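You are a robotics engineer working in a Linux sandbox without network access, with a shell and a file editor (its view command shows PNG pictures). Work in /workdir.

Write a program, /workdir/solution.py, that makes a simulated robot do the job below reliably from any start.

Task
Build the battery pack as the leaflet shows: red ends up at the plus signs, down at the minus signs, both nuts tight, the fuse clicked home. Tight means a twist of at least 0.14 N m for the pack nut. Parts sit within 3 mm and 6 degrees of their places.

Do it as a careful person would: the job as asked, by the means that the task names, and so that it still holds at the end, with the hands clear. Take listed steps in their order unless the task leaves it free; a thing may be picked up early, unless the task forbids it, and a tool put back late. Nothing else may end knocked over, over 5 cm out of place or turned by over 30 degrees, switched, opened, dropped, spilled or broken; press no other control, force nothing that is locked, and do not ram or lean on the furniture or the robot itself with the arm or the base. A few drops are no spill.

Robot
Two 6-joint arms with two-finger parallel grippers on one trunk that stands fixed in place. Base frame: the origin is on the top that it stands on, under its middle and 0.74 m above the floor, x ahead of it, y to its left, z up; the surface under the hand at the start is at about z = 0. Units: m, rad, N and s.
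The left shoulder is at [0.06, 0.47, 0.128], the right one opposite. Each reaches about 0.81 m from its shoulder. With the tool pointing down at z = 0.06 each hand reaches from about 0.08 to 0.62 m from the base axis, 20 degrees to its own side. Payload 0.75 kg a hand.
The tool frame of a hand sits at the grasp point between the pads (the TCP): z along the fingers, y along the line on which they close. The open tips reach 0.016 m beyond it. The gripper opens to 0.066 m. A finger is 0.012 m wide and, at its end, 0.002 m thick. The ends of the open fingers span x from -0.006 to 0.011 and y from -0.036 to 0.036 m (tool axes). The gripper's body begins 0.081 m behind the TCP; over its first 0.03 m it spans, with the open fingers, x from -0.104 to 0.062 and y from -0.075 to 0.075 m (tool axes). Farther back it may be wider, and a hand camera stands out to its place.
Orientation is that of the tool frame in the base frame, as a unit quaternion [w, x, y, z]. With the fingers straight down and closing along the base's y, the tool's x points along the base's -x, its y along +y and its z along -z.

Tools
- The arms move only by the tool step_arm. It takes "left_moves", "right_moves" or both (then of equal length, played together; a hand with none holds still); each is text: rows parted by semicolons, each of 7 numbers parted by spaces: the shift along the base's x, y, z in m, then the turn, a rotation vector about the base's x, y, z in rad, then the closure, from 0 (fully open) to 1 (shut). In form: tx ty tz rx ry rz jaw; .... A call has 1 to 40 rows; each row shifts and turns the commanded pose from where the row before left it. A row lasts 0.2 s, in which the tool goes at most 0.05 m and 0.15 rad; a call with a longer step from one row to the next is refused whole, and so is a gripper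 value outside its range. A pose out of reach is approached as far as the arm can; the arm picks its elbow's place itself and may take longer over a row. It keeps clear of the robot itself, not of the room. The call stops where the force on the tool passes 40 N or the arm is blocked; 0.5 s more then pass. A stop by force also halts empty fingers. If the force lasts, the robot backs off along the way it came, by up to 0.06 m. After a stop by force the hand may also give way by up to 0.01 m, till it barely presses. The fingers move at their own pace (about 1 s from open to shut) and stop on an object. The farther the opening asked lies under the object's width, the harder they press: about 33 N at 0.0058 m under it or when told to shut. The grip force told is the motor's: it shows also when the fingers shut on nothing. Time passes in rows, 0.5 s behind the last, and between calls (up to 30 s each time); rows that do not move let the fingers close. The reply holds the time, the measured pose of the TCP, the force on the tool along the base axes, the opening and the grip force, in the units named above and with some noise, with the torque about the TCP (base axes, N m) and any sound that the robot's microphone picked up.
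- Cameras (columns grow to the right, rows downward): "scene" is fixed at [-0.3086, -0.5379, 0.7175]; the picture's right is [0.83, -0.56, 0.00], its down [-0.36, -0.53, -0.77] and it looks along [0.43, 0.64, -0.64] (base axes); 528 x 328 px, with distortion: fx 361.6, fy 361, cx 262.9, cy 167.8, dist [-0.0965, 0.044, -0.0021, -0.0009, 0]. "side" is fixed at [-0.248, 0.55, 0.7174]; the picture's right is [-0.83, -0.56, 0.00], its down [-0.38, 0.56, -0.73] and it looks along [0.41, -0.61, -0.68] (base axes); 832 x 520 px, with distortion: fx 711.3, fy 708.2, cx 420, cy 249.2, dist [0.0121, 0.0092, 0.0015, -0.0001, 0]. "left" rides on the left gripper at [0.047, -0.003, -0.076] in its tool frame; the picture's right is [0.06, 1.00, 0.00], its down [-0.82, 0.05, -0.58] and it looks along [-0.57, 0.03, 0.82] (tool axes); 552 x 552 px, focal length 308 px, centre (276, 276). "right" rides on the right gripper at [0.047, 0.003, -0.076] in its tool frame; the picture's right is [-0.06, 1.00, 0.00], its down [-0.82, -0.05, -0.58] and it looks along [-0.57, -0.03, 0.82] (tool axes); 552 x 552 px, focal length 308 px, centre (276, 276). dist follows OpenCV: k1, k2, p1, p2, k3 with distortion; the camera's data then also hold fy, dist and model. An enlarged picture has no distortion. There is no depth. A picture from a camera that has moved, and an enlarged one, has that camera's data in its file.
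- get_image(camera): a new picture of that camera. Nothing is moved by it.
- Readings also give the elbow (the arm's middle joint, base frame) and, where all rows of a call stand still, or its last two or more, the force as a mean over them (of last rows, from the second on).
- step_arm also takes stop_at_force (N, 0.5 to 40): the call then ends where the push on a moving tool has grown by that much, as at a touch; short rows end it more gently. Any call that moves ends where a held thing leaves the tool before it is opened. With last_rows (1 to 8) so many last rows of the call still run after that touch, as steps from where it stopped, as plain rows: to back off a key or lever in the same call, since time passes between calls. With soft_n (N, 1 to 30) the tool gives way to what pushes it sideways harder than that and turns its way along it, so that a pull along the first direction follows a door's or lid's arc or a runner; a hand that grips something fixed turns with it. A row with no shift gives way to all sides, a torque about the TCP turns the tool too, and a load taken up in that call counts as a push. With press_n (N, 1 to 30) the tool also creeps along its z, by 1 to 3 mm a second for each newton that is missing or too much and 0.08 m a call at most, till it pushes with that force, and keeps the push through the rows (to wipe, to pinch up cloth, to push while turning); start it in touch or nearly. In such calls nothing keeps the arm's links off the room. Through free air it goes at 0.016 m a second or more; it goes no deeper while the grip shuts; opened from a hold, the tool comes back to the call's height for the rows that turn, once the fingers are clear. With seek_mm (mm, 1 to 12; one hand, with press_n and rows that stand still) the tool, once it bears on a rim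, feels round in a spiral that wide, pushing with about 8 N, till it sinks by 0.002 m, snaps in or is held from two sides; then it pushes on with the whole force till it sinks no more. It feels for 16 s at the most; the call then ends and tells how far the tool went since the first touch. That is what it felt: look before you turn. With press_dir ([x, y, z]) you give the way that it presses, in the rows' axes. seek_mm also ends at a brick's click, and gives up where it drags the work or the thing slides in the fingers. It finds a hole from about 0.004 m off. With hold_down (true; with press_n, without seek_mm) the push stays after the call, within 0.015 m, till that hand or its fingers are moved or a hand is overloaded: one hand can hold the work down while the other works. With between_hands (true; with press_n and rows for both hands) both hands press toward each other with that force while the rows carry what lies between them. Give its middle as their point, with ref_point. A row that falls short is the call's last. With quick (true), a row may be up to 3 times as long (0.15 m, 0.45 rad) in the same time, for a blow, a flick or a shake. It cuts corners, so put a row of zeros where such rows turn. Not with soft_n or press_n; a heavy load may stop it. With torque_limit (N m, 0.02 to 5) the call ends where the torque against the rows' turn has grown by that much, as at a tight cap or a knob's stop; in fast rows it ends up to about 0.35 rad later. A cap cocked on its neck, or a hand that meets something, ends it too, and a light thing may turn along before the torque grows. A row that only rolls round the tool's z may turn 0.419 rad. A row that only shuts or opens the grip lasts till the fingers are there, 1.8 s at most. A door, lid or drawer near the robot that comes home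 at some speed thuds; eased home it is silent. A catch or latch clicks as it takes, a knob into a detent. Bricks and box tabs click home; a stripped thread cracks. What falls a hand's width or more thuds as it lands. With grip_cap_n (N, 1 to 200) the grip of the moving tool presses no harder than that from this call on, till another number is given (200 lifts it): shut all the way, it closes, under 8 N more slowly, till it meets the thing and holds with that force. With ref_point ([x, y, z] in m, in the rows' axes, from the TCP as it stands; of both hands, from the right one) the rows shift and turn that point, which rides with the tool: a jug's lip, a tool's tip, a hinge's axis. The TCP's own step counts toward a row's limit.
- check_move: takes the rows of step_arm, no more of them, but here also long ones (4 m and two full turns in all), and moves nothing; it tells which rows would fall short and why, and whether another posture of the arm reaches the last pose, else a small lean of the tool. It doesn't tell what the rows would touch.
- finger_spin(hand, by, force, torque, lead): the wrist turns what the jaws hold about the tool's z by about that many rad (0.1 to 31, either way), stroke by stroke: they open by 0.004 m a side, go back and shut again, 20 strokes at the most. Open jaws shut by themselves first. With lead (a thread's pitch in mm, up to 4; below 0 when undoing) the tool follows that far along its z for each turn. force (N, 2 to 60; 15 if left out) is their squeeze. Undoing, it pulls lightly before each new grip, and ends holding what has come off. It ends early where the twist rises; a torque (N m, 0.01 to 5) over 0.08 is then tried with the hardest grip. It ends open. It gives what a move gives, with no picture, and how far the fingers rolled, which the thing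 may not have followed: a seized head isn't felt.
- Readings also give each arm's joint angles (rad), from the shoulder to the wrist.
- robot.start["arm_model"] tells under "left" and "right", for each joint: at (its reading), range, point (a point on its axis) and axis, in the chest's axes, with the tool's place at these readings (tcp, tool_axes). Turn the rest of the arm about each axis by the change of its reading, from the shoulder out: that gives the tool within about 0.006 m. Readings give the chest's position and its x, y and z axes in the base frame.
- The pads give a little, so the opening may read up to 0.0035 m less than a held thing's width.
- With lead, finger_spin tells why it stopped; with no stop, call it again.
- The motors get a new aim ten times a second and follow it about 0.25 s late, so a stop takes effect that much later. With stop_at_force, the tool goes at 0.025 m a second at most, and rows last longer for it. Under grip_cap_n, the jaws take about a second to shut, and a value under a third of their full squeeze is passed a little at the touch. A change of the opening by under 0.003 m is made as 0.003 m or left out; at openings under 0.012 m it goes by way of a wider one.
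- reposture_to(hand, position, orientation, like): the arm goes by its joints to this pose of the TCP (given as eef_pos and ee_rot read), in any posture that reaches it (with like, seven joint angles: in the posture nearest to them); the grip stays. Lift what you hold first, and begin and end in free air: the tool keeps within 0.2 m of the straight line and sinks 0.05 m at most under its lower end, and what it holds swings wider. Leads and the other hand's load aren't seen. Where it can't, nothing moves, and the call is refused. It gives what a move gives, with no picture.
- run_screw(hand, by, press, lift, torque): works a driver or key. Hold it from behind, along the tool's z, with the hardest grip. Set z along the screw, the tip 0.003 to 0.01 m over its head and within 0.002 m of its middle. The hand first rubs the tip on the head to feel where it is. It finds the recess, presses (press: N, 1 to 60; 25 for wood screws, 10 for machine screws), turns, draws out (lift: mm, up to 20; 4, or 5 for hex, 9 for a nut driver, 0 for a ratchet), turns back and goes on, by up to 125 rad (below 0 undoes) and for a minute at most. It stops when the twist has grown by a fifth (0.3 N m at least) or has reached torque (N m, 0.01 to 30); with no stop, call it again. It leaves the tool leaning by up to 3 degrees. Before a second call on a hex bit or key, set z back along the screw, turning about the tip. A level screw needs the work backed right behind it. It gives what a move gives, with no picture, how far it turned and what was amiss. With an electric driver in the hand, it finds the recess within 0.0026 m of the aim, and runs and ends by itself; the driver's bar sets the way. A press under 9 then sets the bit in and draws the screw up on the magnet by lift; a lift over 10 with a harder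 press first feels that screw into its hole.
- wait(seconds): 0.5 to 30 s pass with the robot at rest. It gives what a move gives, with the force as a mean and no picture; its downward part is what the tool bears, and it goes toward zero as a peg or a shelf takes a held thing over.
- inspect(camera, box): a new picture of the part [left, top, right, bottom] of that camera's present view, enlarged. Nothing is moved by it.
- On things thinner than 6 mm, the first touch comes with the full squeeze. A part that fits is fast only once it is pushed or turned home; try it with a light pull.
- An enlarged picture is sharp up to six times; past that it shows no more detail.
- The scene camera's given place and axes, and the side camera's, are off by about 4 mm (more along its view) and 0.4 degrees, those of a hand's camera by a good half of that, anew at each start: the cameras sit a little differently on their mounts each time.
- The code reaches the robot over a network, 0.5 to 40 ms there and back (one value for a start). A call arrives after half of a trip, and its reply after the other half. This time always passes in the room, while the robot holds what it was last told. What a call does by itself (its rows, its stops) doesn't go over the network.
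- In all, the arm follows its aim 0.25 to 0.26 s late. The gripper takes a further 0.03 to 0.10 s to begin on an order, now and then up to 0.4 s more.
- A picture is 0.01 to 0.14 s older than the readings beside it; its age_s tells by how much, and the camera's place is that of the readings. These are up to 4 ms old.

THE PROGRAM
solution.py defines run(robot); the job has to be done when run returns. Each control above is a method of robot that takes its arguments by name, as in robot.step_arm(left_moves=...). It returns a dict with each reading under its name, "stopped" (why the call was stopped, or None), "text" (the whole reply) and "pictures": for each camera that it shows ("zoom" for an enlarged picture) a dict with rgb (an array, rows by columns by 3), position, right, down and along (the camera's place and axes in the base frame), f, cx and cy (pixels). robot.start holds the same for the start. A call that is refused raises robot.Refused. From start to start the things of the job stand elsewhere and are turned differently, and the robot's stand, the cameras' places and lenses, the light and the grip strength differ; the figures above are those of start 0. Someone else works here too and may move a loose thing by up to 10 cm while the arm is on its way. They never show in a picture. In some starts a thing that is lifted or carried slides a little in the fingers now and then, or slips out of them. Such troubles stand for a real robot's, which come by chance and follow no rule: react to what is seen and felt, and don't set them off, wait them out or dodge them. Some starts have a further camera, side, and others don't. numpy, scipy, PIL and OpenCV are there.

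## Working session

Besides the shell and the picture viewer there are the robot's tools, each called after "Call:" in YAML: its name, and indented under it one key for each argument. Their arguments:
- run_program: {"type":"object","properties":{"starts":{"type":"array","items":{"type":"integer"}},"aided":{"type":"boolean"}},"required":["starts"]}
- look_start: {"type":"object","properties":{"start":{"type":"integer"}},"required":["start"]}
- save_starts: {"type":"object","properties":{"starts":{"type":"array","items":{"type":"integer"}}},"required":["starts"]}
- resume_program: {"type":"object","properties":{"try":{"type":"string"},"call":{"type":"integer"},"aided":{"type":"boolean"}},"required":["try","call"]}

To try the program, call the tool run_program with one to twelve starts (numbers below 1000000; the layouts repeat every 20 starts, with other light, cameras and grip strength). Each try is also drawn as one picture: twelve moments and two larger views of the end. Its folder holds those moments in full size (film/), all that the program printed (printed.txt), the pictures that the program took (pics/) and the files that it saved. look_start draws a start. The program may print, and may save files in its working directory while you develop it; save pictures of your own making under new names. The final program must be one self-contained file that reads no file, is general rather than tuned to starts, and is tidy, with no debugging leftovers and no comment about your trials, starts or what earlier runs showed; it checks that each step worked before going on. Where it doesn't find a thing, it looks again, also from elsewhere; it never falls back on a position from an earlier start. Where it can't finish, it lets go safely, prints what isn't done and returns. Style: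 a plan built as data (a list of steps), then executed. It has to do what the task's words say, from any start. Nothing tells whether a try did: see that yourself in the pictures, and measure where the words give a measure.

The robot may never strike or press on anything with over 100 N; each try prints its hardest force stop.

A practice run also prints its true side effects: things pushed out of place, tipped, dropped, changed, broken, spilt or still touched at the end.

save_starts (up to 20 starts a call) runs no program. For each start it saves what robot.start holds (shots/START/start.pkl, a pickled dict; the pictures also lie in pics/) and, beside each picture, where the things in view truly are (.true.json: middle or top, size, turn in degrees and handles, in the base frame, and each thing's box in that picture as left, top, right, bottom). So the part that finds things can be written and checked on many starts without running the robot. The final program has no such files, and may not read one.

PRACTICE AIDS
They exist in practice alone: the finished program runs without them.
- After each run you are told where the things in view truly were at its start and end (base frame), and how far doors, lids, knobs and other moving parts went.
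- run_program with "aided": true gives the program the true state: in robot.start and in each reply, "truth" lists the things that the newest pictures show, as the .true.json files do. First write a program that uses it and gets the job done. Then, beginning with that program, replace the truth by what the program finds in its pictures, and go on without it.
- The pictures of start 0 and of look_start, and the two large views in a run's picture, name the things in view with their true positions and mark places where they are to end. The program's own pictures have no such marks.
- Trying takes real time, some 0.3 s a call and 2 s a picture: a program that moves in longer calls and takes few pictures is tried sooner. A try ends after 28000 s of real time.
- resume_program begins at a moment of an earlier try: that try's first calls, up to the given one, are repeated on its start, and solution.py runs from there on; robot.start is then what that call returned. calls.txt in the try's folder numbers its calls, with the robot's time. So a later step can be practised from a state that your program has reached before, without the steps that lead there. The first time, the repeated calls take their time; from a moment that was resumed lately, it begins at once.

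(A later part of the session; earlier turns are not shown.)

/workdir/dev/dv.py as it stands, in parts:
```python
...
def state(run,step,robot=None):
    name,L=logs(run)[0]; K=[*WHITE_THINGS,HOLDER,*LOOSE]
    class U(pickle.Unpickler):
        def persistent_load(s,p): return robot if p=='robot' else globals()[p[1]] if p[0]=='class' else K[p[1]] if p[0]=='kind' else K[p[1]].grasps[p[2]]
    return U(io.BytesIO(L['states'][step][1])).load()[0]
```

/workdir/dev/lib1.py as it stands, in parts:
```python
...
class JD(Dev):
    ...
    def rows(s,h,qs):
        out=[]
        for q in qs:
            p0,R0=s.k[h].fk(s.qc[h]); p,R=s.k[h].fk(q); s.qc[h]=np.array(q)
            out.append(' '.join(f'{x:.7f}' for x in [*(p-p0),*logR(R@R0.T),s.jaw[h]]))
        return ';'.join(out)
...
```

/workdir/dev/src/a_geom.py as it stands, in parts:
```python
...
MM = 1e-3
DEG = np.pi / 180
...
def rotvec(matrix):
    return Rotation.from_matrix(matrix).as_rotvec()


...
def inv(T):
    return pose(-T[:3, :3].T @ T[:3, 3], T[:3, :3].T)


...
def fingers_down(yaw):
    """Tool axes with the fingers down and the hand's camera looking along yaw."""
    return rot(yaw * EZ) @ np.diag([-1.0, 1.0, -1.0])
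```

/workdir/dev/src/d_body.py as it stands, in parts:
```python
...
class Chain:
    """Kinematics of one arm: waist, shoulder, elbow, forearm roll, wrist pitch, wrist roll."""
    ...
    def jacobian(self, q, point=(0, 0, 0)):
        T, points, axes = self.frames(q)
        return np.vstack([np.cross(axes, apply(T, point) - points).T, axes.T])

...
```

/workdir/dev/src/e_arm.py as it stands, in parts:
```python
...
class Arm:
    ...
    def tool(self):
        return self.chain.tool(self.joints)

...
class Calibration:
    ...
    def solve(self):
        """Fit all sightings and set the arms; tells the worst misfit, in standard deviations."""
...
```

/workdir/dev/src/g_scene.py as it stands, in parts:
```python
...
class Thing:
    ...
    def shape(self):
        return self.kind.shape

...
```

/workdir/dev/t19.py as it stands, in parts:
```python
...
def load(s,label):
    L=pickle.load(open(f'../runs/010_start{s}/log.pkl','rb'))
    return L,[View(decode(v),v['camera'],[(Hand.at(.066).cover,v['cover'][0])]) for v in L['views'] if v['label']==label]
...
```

```bash
cd /workdir/dev; python - <<'E'
import pickle,numpy as np
np.set_printoptions(precision=1,suppress=True,linewidth=200)
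D=pickle.load(open('lag.pkl','rb'))
for run,side in(('012_start0','right'),('012_start5','right'),('012_start0','left')):
  print(run,side)
  for x in D:
    if x[0]==run and x[1]==side: print(x[2],'v',np.degrees(x[3]),'lag',np.degrees(x[5]),'q',np.degrees(x[7]).round())
E
```

```text
012_start0 right
1 v [ 1.4 -9.9 13.  -0.  -3.2 -4.1] lag [ 0.4 -0.4  2.1 -0.7 -1.9 -0.1] q [ 67. -25. 110.   1.  94.  27.]
4 v [-2.7  6.7 -9.1 -0.2  2.6  8.2] lag [-0.1  0.9  0.6 -0.1 -0.5  0.4] q [ 57.  -0.  78.  -1. 103.  57.]
15 v [  2.8  -2.    7.    2.   -9.7 -11.3] lag [ 1.2 -0.4  1.  -2.7 -2.5  2.6] q [ 75. -15. 127.  16.  37. -25.]
17 v [  0.4   7.1 -10.6  -3.8  11.3  -6.1] lag [ 0.8  0.2  1.2 -1.8 -2.6  0.8] q [ 77.  15.  83.  -0.  83. -48.]
19 v [ 1.4  0.3 -0.6  0.2  0.2 13.6] lag [ 0.   1.4 -0.7  0.1 -0.1  0.3] q [90. 17. 81. -1. 81. 67.]
21 v [-5.4 -9.5  7.2  0.4  2.7 -9.3] lag [ 0.4 -0.5  1.9 -0.8 -1.3  0.4] q [ 66. -25. 110.   2.  95.  25.]
24 v [-2.6  6.6 -9.1 -0.2  2.6  8.3] lag [-0.   0.9  0.8 -0.1 -0.8  0.3] q [ 57.  -1.  77.   0. 104.  56.]
28 v [10.7 -3.8  4.1  0.2 -0.2 10.6] lag [-0.8 -1.   1.9  0.9 -1.2 -0.7] q [ 89. -12.  89.  -0. 103.  88.]
42 v [ 0.  -1.5 -2.6 -0.   4.1  0. ] lag [ 0.2 -1.1 -1.2 -0.8  0.2  0.4] q [80. 32. 70.  1. 78. 31.]
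44 v [ -2.5 -10.3   7.6  -0.    2.9  -0.9] lag [ 0.5 -0.3  1.6 -0.7 -1.2  0.6] q [ 66. -25. 110.   1.  95.  26.]
74 v [-1.2  3.4  2.3 11.  -1.9 -3.8] lag [-0.5  3.  -0.9 -0.8  1.5 -1.6] q [ 54.   8. 137. 116.  72. -12.]
76 v [ 1.5  2.8 -3.9  1.4  1.  -1.7] lag [-0.4  2.9 -1.8 -1.5  2.1 -1.1] q [ 57.  12. 132. 119.  73. -15.]
78 v [ 0.9  0.4 -0.8  0.5 -0.6  0.2] lag [-0.5  2.8 -2.1 -1.6  1.7 -0.8] q [ 59.  13. 130. 121.  71. -15.]
83 v [-0.1  0.4  6.4  0.  -5.9  0.2] lag [ 0.3  1.   0.3 -1.1 -0.9  0.3] q [79. 25. 72.  1. 87. 14.]
86 v [-0.1  3.  -2.1  0.3 -2.6  0.1] lag [ 0.3  1.3 -1.  -1.  -0.8  0.7] q [78. 31. 69.  1. 82. 14.]
92 v [ 0.   0.4  0.6  0.  -0.9 -0.1] lag [ 0.4  1.5 -0.5 -1.1 -0.5  0.5] q [78. 31. 71.  1. 78. 14.]
93 v [ 0.   0.4  0.5 -0.1 -0.9  0.2] lag [ 0.5  1.4 -0.3 -1.3 -0.7  0.9] q [78. 32. 72.  1. 77. 14.]
95 v [ 0.  -0.8 -3.1  0.   3.9  0. ] lag [ 0.3 -1.2 -0.9 -1.  -0.1  0.4] q [78. 30. 66.  1. 84. 14.]
98 v [ -2.4 -10.7   9.   -0.    1.9   2.3] lag [ 0.3 -0.5  2.  -0.9 -1.2  0.2] q [ 66. -25. 110.   0.  95.  26.]
106 v [-1.2  3.7  2.3 11.3 -1.7 -4.2] lag [-0.4  3.1 -1.  -1.   1.5 -1.7] q [ 54.  11. 137. 118.  74. -16.]
108 v [ 2.5  4.7 -3.3  4.7  4.  -4.7] lag [-0.3  3.  -2.1 -1.3  1.8 -1.3] q [ 58.  17. 134. 124.  79. -22.]
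110 v [ 0.8  0.3 -0.8  0.6 -0.7  0.2] lag [-0.5  2.4 -1.8 -1.6  1.1 -0.7] q [ 61.  18. 131. 127.  77. -22.]
117 v [-0.   2.5  5.9 -0.2 -7.3  0.1] lag [ 0.4  1.3  0.1 -1.5 -1.   0.7] q [76. 23. 80. -0. 80. -2.]
120 v [ 2.9 -0.2  0.9  0.3 -1.9  2.9] lag [ 0.6 -0.1  0.1 -1.3 -0.9  0.8] q [82. 23. 82.  0. 76.  3.]
125 v [-0.   0.3  0.7  0.1 -1.1 -0.1] lag [ 0.3  1.4  0.  -1.1 -0.8  0.4] q [82. 23. 84.  0. 73.  4.]
126 v [-0.   0.6  0.3  0.  -0.8 -0. ] lag [ 0.4  1.6 -0.3 -1.2 -0.6  0.7] q [82. 23. 86.  0. 71.  4.]
128 v [ 0.  -1.2 -2.8  0.   3.9 -0. ] lag [ 0.5 -1.  -0.5 -1.3 -0.5  0.6] q [82. 21. 81.  0. 78.  4.]
131 v [ -3.5 -10.3   7.    0.1   3.5   5. ] lag [ 0.8 -0.4  1.3 -0.9 -0.7  0.9] q [ 66. -25. 111.   1.  94.  26.]
140 v [ 1.8  1.8  2.  -8.2 -1.4 -2.4] lag [-1.3  3.4  0.7 -4.5  3.   3.7] q [ 100.    4.  146. -140.   65.  -19.]
142 v [-3.5  3.3 -3.1 -4.   1.4  2.6] lag [-1.4  3.3 -0.5 -3.7  3.4  3.1] q [  96.    9.  142. -146.   66.  -15.]
144 v [-0.6  0.6 -1.1 -0.5 -0.6  0.1] lag [-1.3  3.  -0.3 -4.   3.1  3.2] q [  94.   11.  138. -147.   65.  -15.]
155 v [ 0.2 -0.5  0.3  0.  -1.2 -0.1] lag [ 0.6 -0.8  1.6 -1.6 -3.4  0.5] q [ 83.  31.  70.  -1.  83. -41.]
164 v [ 0.  -0.7 -3.2  0.   3.9 -0.1] lag [ 0.5 -2.6  1.6 -1.3 -2.7  0.1] q [ 83.  30.  66.  -1.  86. -40.]
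012_start5 right
1 v [ 2.1 -9.9 11.7 -0.  -1.9 -4.8] lag [ 0.6 -0.5  1.8 -0.7 -1.6  0.1] q [ 66. -25. 111.   0.  94.  27.]
4 v [-2.6  6.6 -9.2 -0.1  2.6  8.3] lag [ 0.   0.8  0.4 -0.2 -0.4  0.6] q [ 57.  -1.  78.  -0. 103.  57.]
13 v [ -0.9   0.7   4.3   4.5  -8.7 -17. ] lag [ 0.7  0.6  1.  -1.1 -2.8  0.4] q [ 51.   5. 106.  30.  48. -55.]
15 v [  2.3   8.9 -16.4  -7.5  14.5  -3.6] lag [ 0.7 -0.8  2.  -1.6 -2.8 -0.1] q [ 58.  35.  51.   6.  96. -66.]
17 v [ 1.2 -0.6  0.9  0.1 -0.4 13.4] lag [ 0.2 -1.4 -0.  -0.2 -0.1  0.3] q [69. 29. 61.  5. 90. 46.]
19 v [ -0.7 -10.1   9.7   0.2   0.8  -3.8] lag [ 0.3 -0.7  1.9 -0.4 -1.  -0.1] q [ 64. -26. 111.   7.  95.  25.]
22 v [-2.7  6.8 -9.2 -0.1  2.7  8.2] lag [ 0.   0.7  0.6 -0.2 -0.7  0.1] q [ 55.  -1.  78.   6. 105.  56.]
26 v [10.7 -3.8  4.   0.2 -0.2 10.7] lag [-0.4 -1.   1.7  0.7 -1.1 -0.5] q [ 87. -13.  89.   6. 104.  87.]
48 v [ -6.1  -3.3   6.2   0.2  -2.6 -17. ] lag [ 0.2 -0.3  1.6 -0.6 -1.4 -0.3] q [ 64. -26. 112.   8.  95.  25.]
74 v [-1.2  3.6  2.2 11.5 -1.9 -3.9] lag [-0.5  2.8 -0.8 -0.7  1.7 -1.7] q [ 52.   8. 137. 122.  73. -13.]
76 v [ 1.9  2.  -3.4  1.4  0.9 -1. ] lag [-0.2  2.5 -1.4 -0.8  2.1 -1.3] q [ 55.  11. 133. 123.  74. -14.]
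78 v [ 0.9  0.3 -0.7  0.6 -0.7  0.1] lag [-0.4  2.3 -1.4 -1.   1.7 -0.8] q [ 58.  12. 131. 126.  72. -14.]
84 v [ 0.   1.8  9.1 -0.  -8.7 -0. ] lag [-0.2  0.7 -0.6  0.3  0.1 -0.2] q [68. 31. 63.  5. 91. 69.]
87 v [-2.4  0.9  1.2  1.4 -5.1 -2. ] lag [-0.4  1.8 -0.8  0.3 -0.3 -0.7] q [65. 33. 65.  7. 85. 67.]
94 v [ 0.2  0.1  0.8 -0.3 -1.1  0.3] lag [ 0.   1.6 -0.9 -0.2  0.3  0.1] q [65. 33. 67.  7. 81. 66.]
95 v [ 0.1  0.4  0.6 -0.1 -0.9  0.1] lag [-0.2  1.6 -1.   0.2  0.2 -0.3] q [65. 33. 68.  7. 79. 67.]
97 v [-0.  -0.7 -3.3 -0.   4.   0. ] lag [-0.1 -1.1 -1.1  0.3  0.5 -0.4] q [65. 32. 62.  6. 87. 67.]
100 v [  0.  -11.    9.6  -0.    1.5  -8. ] lag [ 0.7 -0.5  1.6 -0.6 -1.  -0. ] q [ 64. -26. 110.   7.  96.  25.]
108 v [ 1.8  1.7  2.  -8.2 -1.6 -2.4] lag [-0.9  3.   0.8 -3.9  2.7  3.5] q [  98.    2.  146. -134.   65.  -21.]
112 v [-2.   1.9 -3.1 -1.4 -1.1  0.3] lag [-1.   2.9 -0.1 -3.4  3.   3.5] q [  94.    5.  143. -140.   66.  -17.]
113 v [-0.7  0.6 -1.1 -0.6 -0.6  0. ] lag [-1.   2.7 -0.1 -3.4  2.8  3.4] q [  92.    7.  140. -142.   64.  -16.]
118 v [-0.   2.6  8.6 -0.  -8.9 -0.1] lag [ 0.4 -0.6  1.7 -1.2 -2.8  0.1] q [ 69.  35.  63.   5.  91. -60.]
121 v [ 0.7 -2.   1.2  1.  -4.2 -1.7] lag [ 0.7 -3.   2.5 -1.1 -3.5  0.2] q [ 70.  32.  65.   7.  84. -63.]
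122 v [ 0.2 -0.1  1.1  0.1 -1.1  0.1] lag [ 0.5 -2.8  2.4 -1.  -3.4  0.6] q [ 71.  32.  67.   7.  82. -63.]
132 v [-0.   0.2  0.6  0.1 -0.5  0.3] lag [ 0.4 -0.2  1.7 -1.3 -2.8  0.6] q [ 71.  33.  65.   7.  82. -57.]
138 v [ 0.   0.3  0.8 -0.  -1.   0. ] lag [ 0.6  0.1  1.6 -1.4 -2.6  0.6] q [ 71.  33.  67.   6.  80. -58.]
139 v [-0.   0.5  0.4  0.  -0.8  0.1] lag [ 0.3  0.1  1.4 -1.2 -2.5  0.6] q [ 71.  34.  68.   6.  78. -57.]
141 v [ 0.  -0.7 -3.3 -0.   4.  -0. ] lag [ 0.5 -2.7  1.4 -1.1 -2.4  0.2] q [ 71.  32.  62.   6.  85. -57.]
144 v [-0.9 -7.9  7.   0.   1.2 11.5] lag [ 0.5 -0.2  1.4 -0.7 -1.1  0.6] q [ 65. -28. 113.   6.  93.  25.]
152 v [ 1.8  1.8  1.9 -8.2 -1.4 -2.5] lag [-0.7  3.2  0.9 -4.   3.1  3.5] q [  98.    2.  146. -134.   63.  -21.]
154 v [-3.3  3.7 -3.3 -5.2  2.9  3.7] lag [-1.1  3.  -0.1 -3.6  3.8  3.4] q [  94.    7.  142. -142.   66.  -16.]
157 v [-0.5  0.6 -1.1 -0.3 -0.8 -0.2] lag [-1.1  2.8 -0.1 -3.6  3.1  3. ] q [  91.    9.  139. -143.   65.  -16.]
012_start0 left
2 v [ 7.8  2.7 -2.2 -0.  -0.7  7.8] lag [-0.2  0.6 -0.6  0.3 -0.1  0.2] q [ 57.  -1.  77.  -0. 104.  57.]
6 v [10.7 -3.9  4.2  0.2 -0.3 10.8] lag [-0.5 -1.2  0.7  0.8 -0.5 -0.1] q [ 88. -12.  89.  -0. 103.  88.]
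8 v [ -1.8  -0.9   5.7   2.   -9.2 -15.4] lag [ 0.4 -0.8  0.2 -1.2 -1.   1.2] q [ 74. -19. 131.  16.  37. -26.]
10 v [ 0.8  6.7 -9.4 -4.2 10.4 -5.9] lag [ 0.5  0.3 -0.2 -1.1 -0.8  0.5] q [ 77.   8.  93.  -1.  78. -49.]
12 v [ 1.5  0.4 -0.6  0.1  0.1 13.7] lag [-0.2  0.7 -1.3  0.4  0.5 -0.3] q [90. 11. 89. -1. 78. 67.]
14 v [ -6.2  -9.3   5.9   0.3   3.6 -10.7] lag [-0.6 -0.7  0.6 -0.2  0.1 -0.8] q [ 67. -25. 111.   1.  92.  26.]
22 v [-2.7  6.8 -9.4 -0.2  2.9  8.2] lag [-0.4  0.8 -1.   0.1  0.4 -0. ] q [ 57.  -1.  78.  -0. 103.  55.]
26 v [10.8 -3.8  3.9  0.2 -0.3 10.8] lag [-0.4 -1.5  0.8  0.7 -0.2 -0.5] q [ 89. -11.  88.  -0. 102.  87.]
30 v [ -5.9  -3.7   6.5   0.1  -2.8 -16.9] lag [-0.4 -0.7  0.7 -0.1 -0.6 -0.3] q [ 67. -25. 112.   1.  92.  25.]
45 v [ 3.9  8.3 -1.6 -0.4 -6.5 -5.2] lag [ 0.2  0.8 -0.9 -0.4 -0.3  0.1] q [ 81.   5. 107.  -0.  67.   5.]
47 v [-0.1  1.6  1.4  0.2 -3.   5.3] lag [-0.1  0.9 -0.5 -0.4  0.1  0.7] q [ 81.   7. 109.   0.  63.  11.]
51 v [ 0.  -1.9 -2.3  0.   4.2 -0. ] lag [ 0.  -1.3 -1.  -0.4  0.3  0.3] q [ 81.   7. 107.  -0.  65.  11.]
52 v [ 0.1  0.2  6.8 -0.2 -6.6  0.2] lag [ 0.1  0.3  0.1 -0.7 -0.1  0.3] q [ 76.  26.  69.   0.  84. -12.]
55 v [ 2.4  2.1  3.8 -0.3 -4.1  2.4] lag [ 0.2  0.2 -0.2 -0.5  0.1  0.3] q [81. 26. 77. -0. 76. -7.]
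59 v [ 0.   0.3  0.6 -0.  -0.8  0. ] lag [ 0.2  0.5 -0.3 -0.7 -0.1  0.4] q [81. 27. 79. -0. 73. -7.]
60 v [ 0.   0.4  0.6 -0.  -1.   0. ] lag [ 0.2  0.5 -0.2 -0.7 -0.1  0.4] q [81. 27. 80. -0. 72. -7.]
62 v [ 0.  -1.  -2.9  0.   3.9 -0. ] lag [ 0.1 -1.7 -1.5 -0.6  0.6  0.3] q [81. 25. 75. -0. 79. -7.]
65 v [ 0.1  3.5  3.4  0.2 -5.  -0.1] lag [ 0.1  1.  -0.5 -0.4  0.4  0.5] q [ 66.   9. 100.  -1.  70.   5.]
67 v [-0.   1.4  3.1  0.4 -4.5 -2.3] lag [ 0.1  1.1 -0.5 -0.6  0.1  0.2] q [ 66.  11. 104.   0.  65.   1.]
72 v [-0.  -1.8 -2.3  0.   4.1 -0. ] lag [ 0.2 -1.3 -1.2 -0.7  0.4  0.7] q [ 66.  10. 102.  -0.  67.   1.]
73 v [ 0.2  3.8  0.8 -2.   2.3  2. ] lag [-0.2  1.6  0.3 -1.7  2.6  1.9] q [ 101.    5.  141. -139.   61.    7.]
81 v [ 3.4 -2.4  3.3  3.2  1.9 -0.8] lag [-0.1  0.2  0.5 -1.6  2.7  2. ] q [ 108.   -0.  147. -133.   65.    5.]
82 v [-3.4 -2.  -3.  11.1  2.3  1.7] lag [-0.4 -0.7 -0.4  0.2  0.1  0.1] q [ 67. -24. 112.  -2.  94.  28.]
99 v [  2.3   5.4   3.7   0.4  -9.8 -10. ] lag [ 0.3  1.2 -0.1 -0.5 -0.4  0.2] q [ 73.  -8. 123.   0.  66.  -3.]
101 v [ 0.3  1.3  1.7 -0.3 -3.8 -5.4] lag [ 0.2  1.   0.1 -0.7 -0.6  0.4] q [ 74.  -6. 125.   0.  61. -10.]
104 v [ 0.  -2.3 -2.5  0.   4.8  0. ] lag [ 0.1 -0.8 -0.7 -0.6 -0.3  0.5] q [ 74.  -7. 123.   0.  64. -10.]
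105 v [  2.    1.1   1.7 -10.2  -0.6   0.2] lag [-0.4  1.6  0.3 -2.2  1.7  1.9] q [ 102.    5.  142. -138.   61.   -8.]
115 v [ 3.5 -2.5  3.2  3.4  1.8 -0.8] lag [-0.6 -0.   0.7 -2.3  2.1  2.4] q [ 108.    0.  148. -132.   64.  -10.]
116 v [-3.2 -1.9 -2.8 10.3  2.2  2.8] lag [-0.3 -0.9 -0.3  0.  -0.   0.2] q [ 66. -24. 112.  -2.  94.  28.]
132 v [ 5.2  2.4  4.1  0.4 -7.  -7.5] lag [ 0.4  1.2  0.3 -0.4 -0.7  0.2] q [ 87. -15. 129.   0.  66.  -4.]
134 v [ 0.3  1.9  1.8 -0.2 -3.9 -5.3] lag [ 0.5  1.   0.2 -0.9 -0.6  0.6] q [ 88. -12. 131.   0.  60. -11.]
138 v [-0.  -2.4 -2.7  0.   5.1 -0. ] lag [ 0.3 -0.7 -0.6 -0.6 -0.5  0.6] q [ 88. -14. 130.  -0.  63. -11.]
139 v [-0.   7.1  2.1  2.9  3.4 -9.1] lag [-0.5  1.  -0.5 -0.6  1.1 -0. ] q [ 54.  13. 130. 113.  71. -11.]
149 v [-3.8 -1.2  1.8 -3.2  2.3  0.2] lag [-0.4 -0.4 -0.5 -0.7  1.4 -0.4] q [ 47.  10. 134. 107.  75. -10.]
150 v [  2.2  -3.7  -2.4 -11.3   1.8   3.8] lag [ 0.1 -0.8 -0.2 -0.4 -0.4  0.4] q [ 67. -24. 111.  -0.  94.  25.]
```

```bash
cd /workdir/dev; cat > t28.py <<'E'
exec(open('dv.py').read())
D=pickle.load(open('lag.pkl','rb')); keys=sorted({(x[0],x[1]) for x in D})
def feats(x,j):
    way=np.sign(x[3][j]); tau=x[6][j]
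    return [way,way*abs(tau),tau,x[3][j]/DEG/10]
NF=4; rows=[];y=[];J=[];K=[]
for x in D:
    ch=Chain(x[1]); q=x[7]; T=ch.tool(q); M=np.linalg.inv(ch.jacobian(q))@np.block([[np.eye(3)*MM,np.zeros((3,3))],[np.zeros((3,3)),T[:3,:3]*DEG]])/DEG
    for j in range(6):
        if abs(x[3][j])>1.5*DEG and x[3][j]*x[4][j]>0:
            r=np.zeros(6*NF+6*len(keys)); r[j*NF:j*NF+NF]=feats(x,j); k=keys.index(x[:2]); r[6*NF+6*k:6*NF+6*k+6]=M[j]; rows.append(r); y.append(x[5][j]/DEG); J.append(j); K.append(k)
A=np.array(rows); y=np.array(y); J=np.array(J); K=np.array(K); w=np.ones(len(y))
for it in range(6):
    k=np.linalg.solve(A.T@(w[:,None]*A)+1e-4*np.eye(A.shape[1]),A.T@(w*y)); res=y-A@k; w=1/(1+(res/.4)**2)
print('way way|tau| tau v'); 
for j in range(6): print(j,k[j*NF:j*NF+NF].round(3).tolist(),'res',(1.48*np.median(np.abs(res[J==j]))).round(2),res[J==j].std().round(2))
for i,key in enumerate(keys):
    job=state(key[0],0); arm=job.left if key[1]=='left' else job.right
    way=np.array([np.sum(r[0:6*NF:NF]) for r in A])
    print(key,k[6*NF+6*i:6*NF+6*i+6],'start',arm.aim[:3,3]/MM,rotvec(fingers_down(0).T@arm.aim[:3,:3])/DEG,'band',np.array([np.mean((res*way)[(K==i)&(J==j)]) for j in(0,1,2,4)]))
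E
python t28.py 2>/dev/null
```

```text
way way|tau| tau v
0 [0.138, 0.0, 0.0, 0.093] res 0.13 0.13
1 [0.587, 0.095, -0.252, 0.123] res 0.15 0.17
2 [0.5, -0.065, -0.115, 0.251] res 0.16 0.19
3 [0.122, -0.052, -0.822, 0.102] res 0.14 0.16
4 [0.233, 0.188, -0.4, 0.044] res 0.16 0.18
5 [0.207, -0.0, -0.0, 0.054] res 0.17 0.21
('011_start0', 'left') [ 1.3  -0.41 -4.61 -0.45  0.7   0.07] start [305.88 285.82 311.01] [-0.29  0.52  0.01] band [-0.01 -0.01  0.04 -0.04]
('011_start0', 'right') [  1.18   1.63 -12.64   1.26   0.76  -0.07] start [353.29 -29.14 215.79] [ 0.63  0.43 -0.14] band [-0.03  0.08 -0.03 -0.06]
('011_start2', 'left') [ 0.61  0.37 -5.86 -0.5   0.95 -0.02] start [325.43 264.08 291.74] [-0.37  0.44 -0.  ] band [ 0.2  -0.02 -0.17  0.03]
('011_start2', 'right') [  0.29   0.55 -11.01   0.83   0.8    0.08] start [ 337.97 -105.15  216.58] [ 0.5   0.36 -0.19] band [ 0.04 -0.11 -0.04 -0.03]
('011_start4', 'left') [ 0.63 -0.38 -6.57 -0.5   0.94 -0.07] start [400.32 311.8  257.26] [-0.34  0.55  0.03] band [-0.   -0.01 -0.07  0.02]
('011_start4', 'right') [  1.03   0.24 -10.03   0.95   0.73   0.08] start [343.63 -85.39 216.31] [ 0.62  0.45 -0.17] band [-0.13  0.04  0.03 -0.03]
('011_start5', 'left') [ 0.17 -0.22 -7.4  -0.67  0.94  0.04] start [352.74 225.43 217.7 ] [-0.47  0.42 -0.01] band [ 0.01 -0.    0.11  0.05]
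('011_start5', 'right') [  0.51   1.71 -11.09   1.01   0.92  -0.04] start [348.52 -59.51 215.88] [ 0.54  0.59 -0.25] band [-0.02  0.01  0.    0.03]
('012_start0', 'left') [ 1.18 -0.49 -4.59 -0.56  0.69 -0.02] start [305.88 285.82 311.01] [-0.29  0.52  0.01] band [ 0.    0.03  0.03 -0.09]
('012_start0', 'right') [  0.81   1.64 -12.85   1.32   0.76  -0.07] start [353.29 -29.14 215.79] [ 0.63  0.43 -0.14] band [-0.02  0.05 -0.09 -0.05]
('012_start1', 'left') [ 1.16 -1.07 -7.03 -0.83  0.72 -0.07] start [301.79 186.79 286.09] [-0.38  0.4  -0.01] band [ 0.   -0.06 -0.07 -0.06]
('012_start1', 'right') [  1.5    1.2  -12.63   1.3    0.75   0.08] start [353.02 -29.8  215.12] [ 0.7   0.44 -0.13] band [ 0.04 -0.06 -0.03 -0.05]
('012_start2', 'left') [ 0.12 -0.01 -5.66 -0.4   0.89  0.03] start [325.43 264.08 291.74] [-0.37  0.44 -0.  ] band [ 0.11  0.13 -0.08  0.  ]
('012_start2', 'right') [ -0.81   0.89 -11.24   0.85   1.03   0.06] start [ 337.97 -105.15  216.58] [ 0.5   0.36 -0.19] band [-0.07 -0.06  0.04  0.01]
('012_start4', 'left') [ 0.47 -0.37 -6.77 -0.52  1.13  0.02] start [400.32 311.8  257.26] [-0.34  0.55  0.03] band [ 0.03  0.02 -0.    0.09]
('012_start4', 'right') [  0.77   1.03 -10.71   1.19   0.8   -0.12] start [343.63 -85.39 216.31] [ 0.62  0.45 -0.17] band [0.02 0.12 0.06 0.03]
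('012_start5', 'left') [ 0.12 -0.14 -6.57 -0.59  0.92 -0.06] start [352.74 225.43 217.7 ] [-0.47  0.42 -0.01] band [-0.01 -0.08  0.1   0.02]
('012_start5', 'right') [  0.36   1.3  -11.29   1.1    0.8   -0.12] start [348.52 -59.51 215.88] [ 0.54  0.59 -0.25] band [-0.   -0.04 -0.07  0.07]
('012_start8', 'left') [-0.78  0.19 -5.67 -0.46  0.74 -0.03] start [324.6  263.71 218.12] [-0.3   0.53  0.01] band [-0.08  0.01  0.04  0.02]
('012_start8', 'right') [  0.73   1.38 -10.34   1.25   0.7    0.08] start [287.27 -41.73 242.79] [ 0.79  0.38 -0.15] band [-0.03 -0.06 -0.12 -0.04]
```

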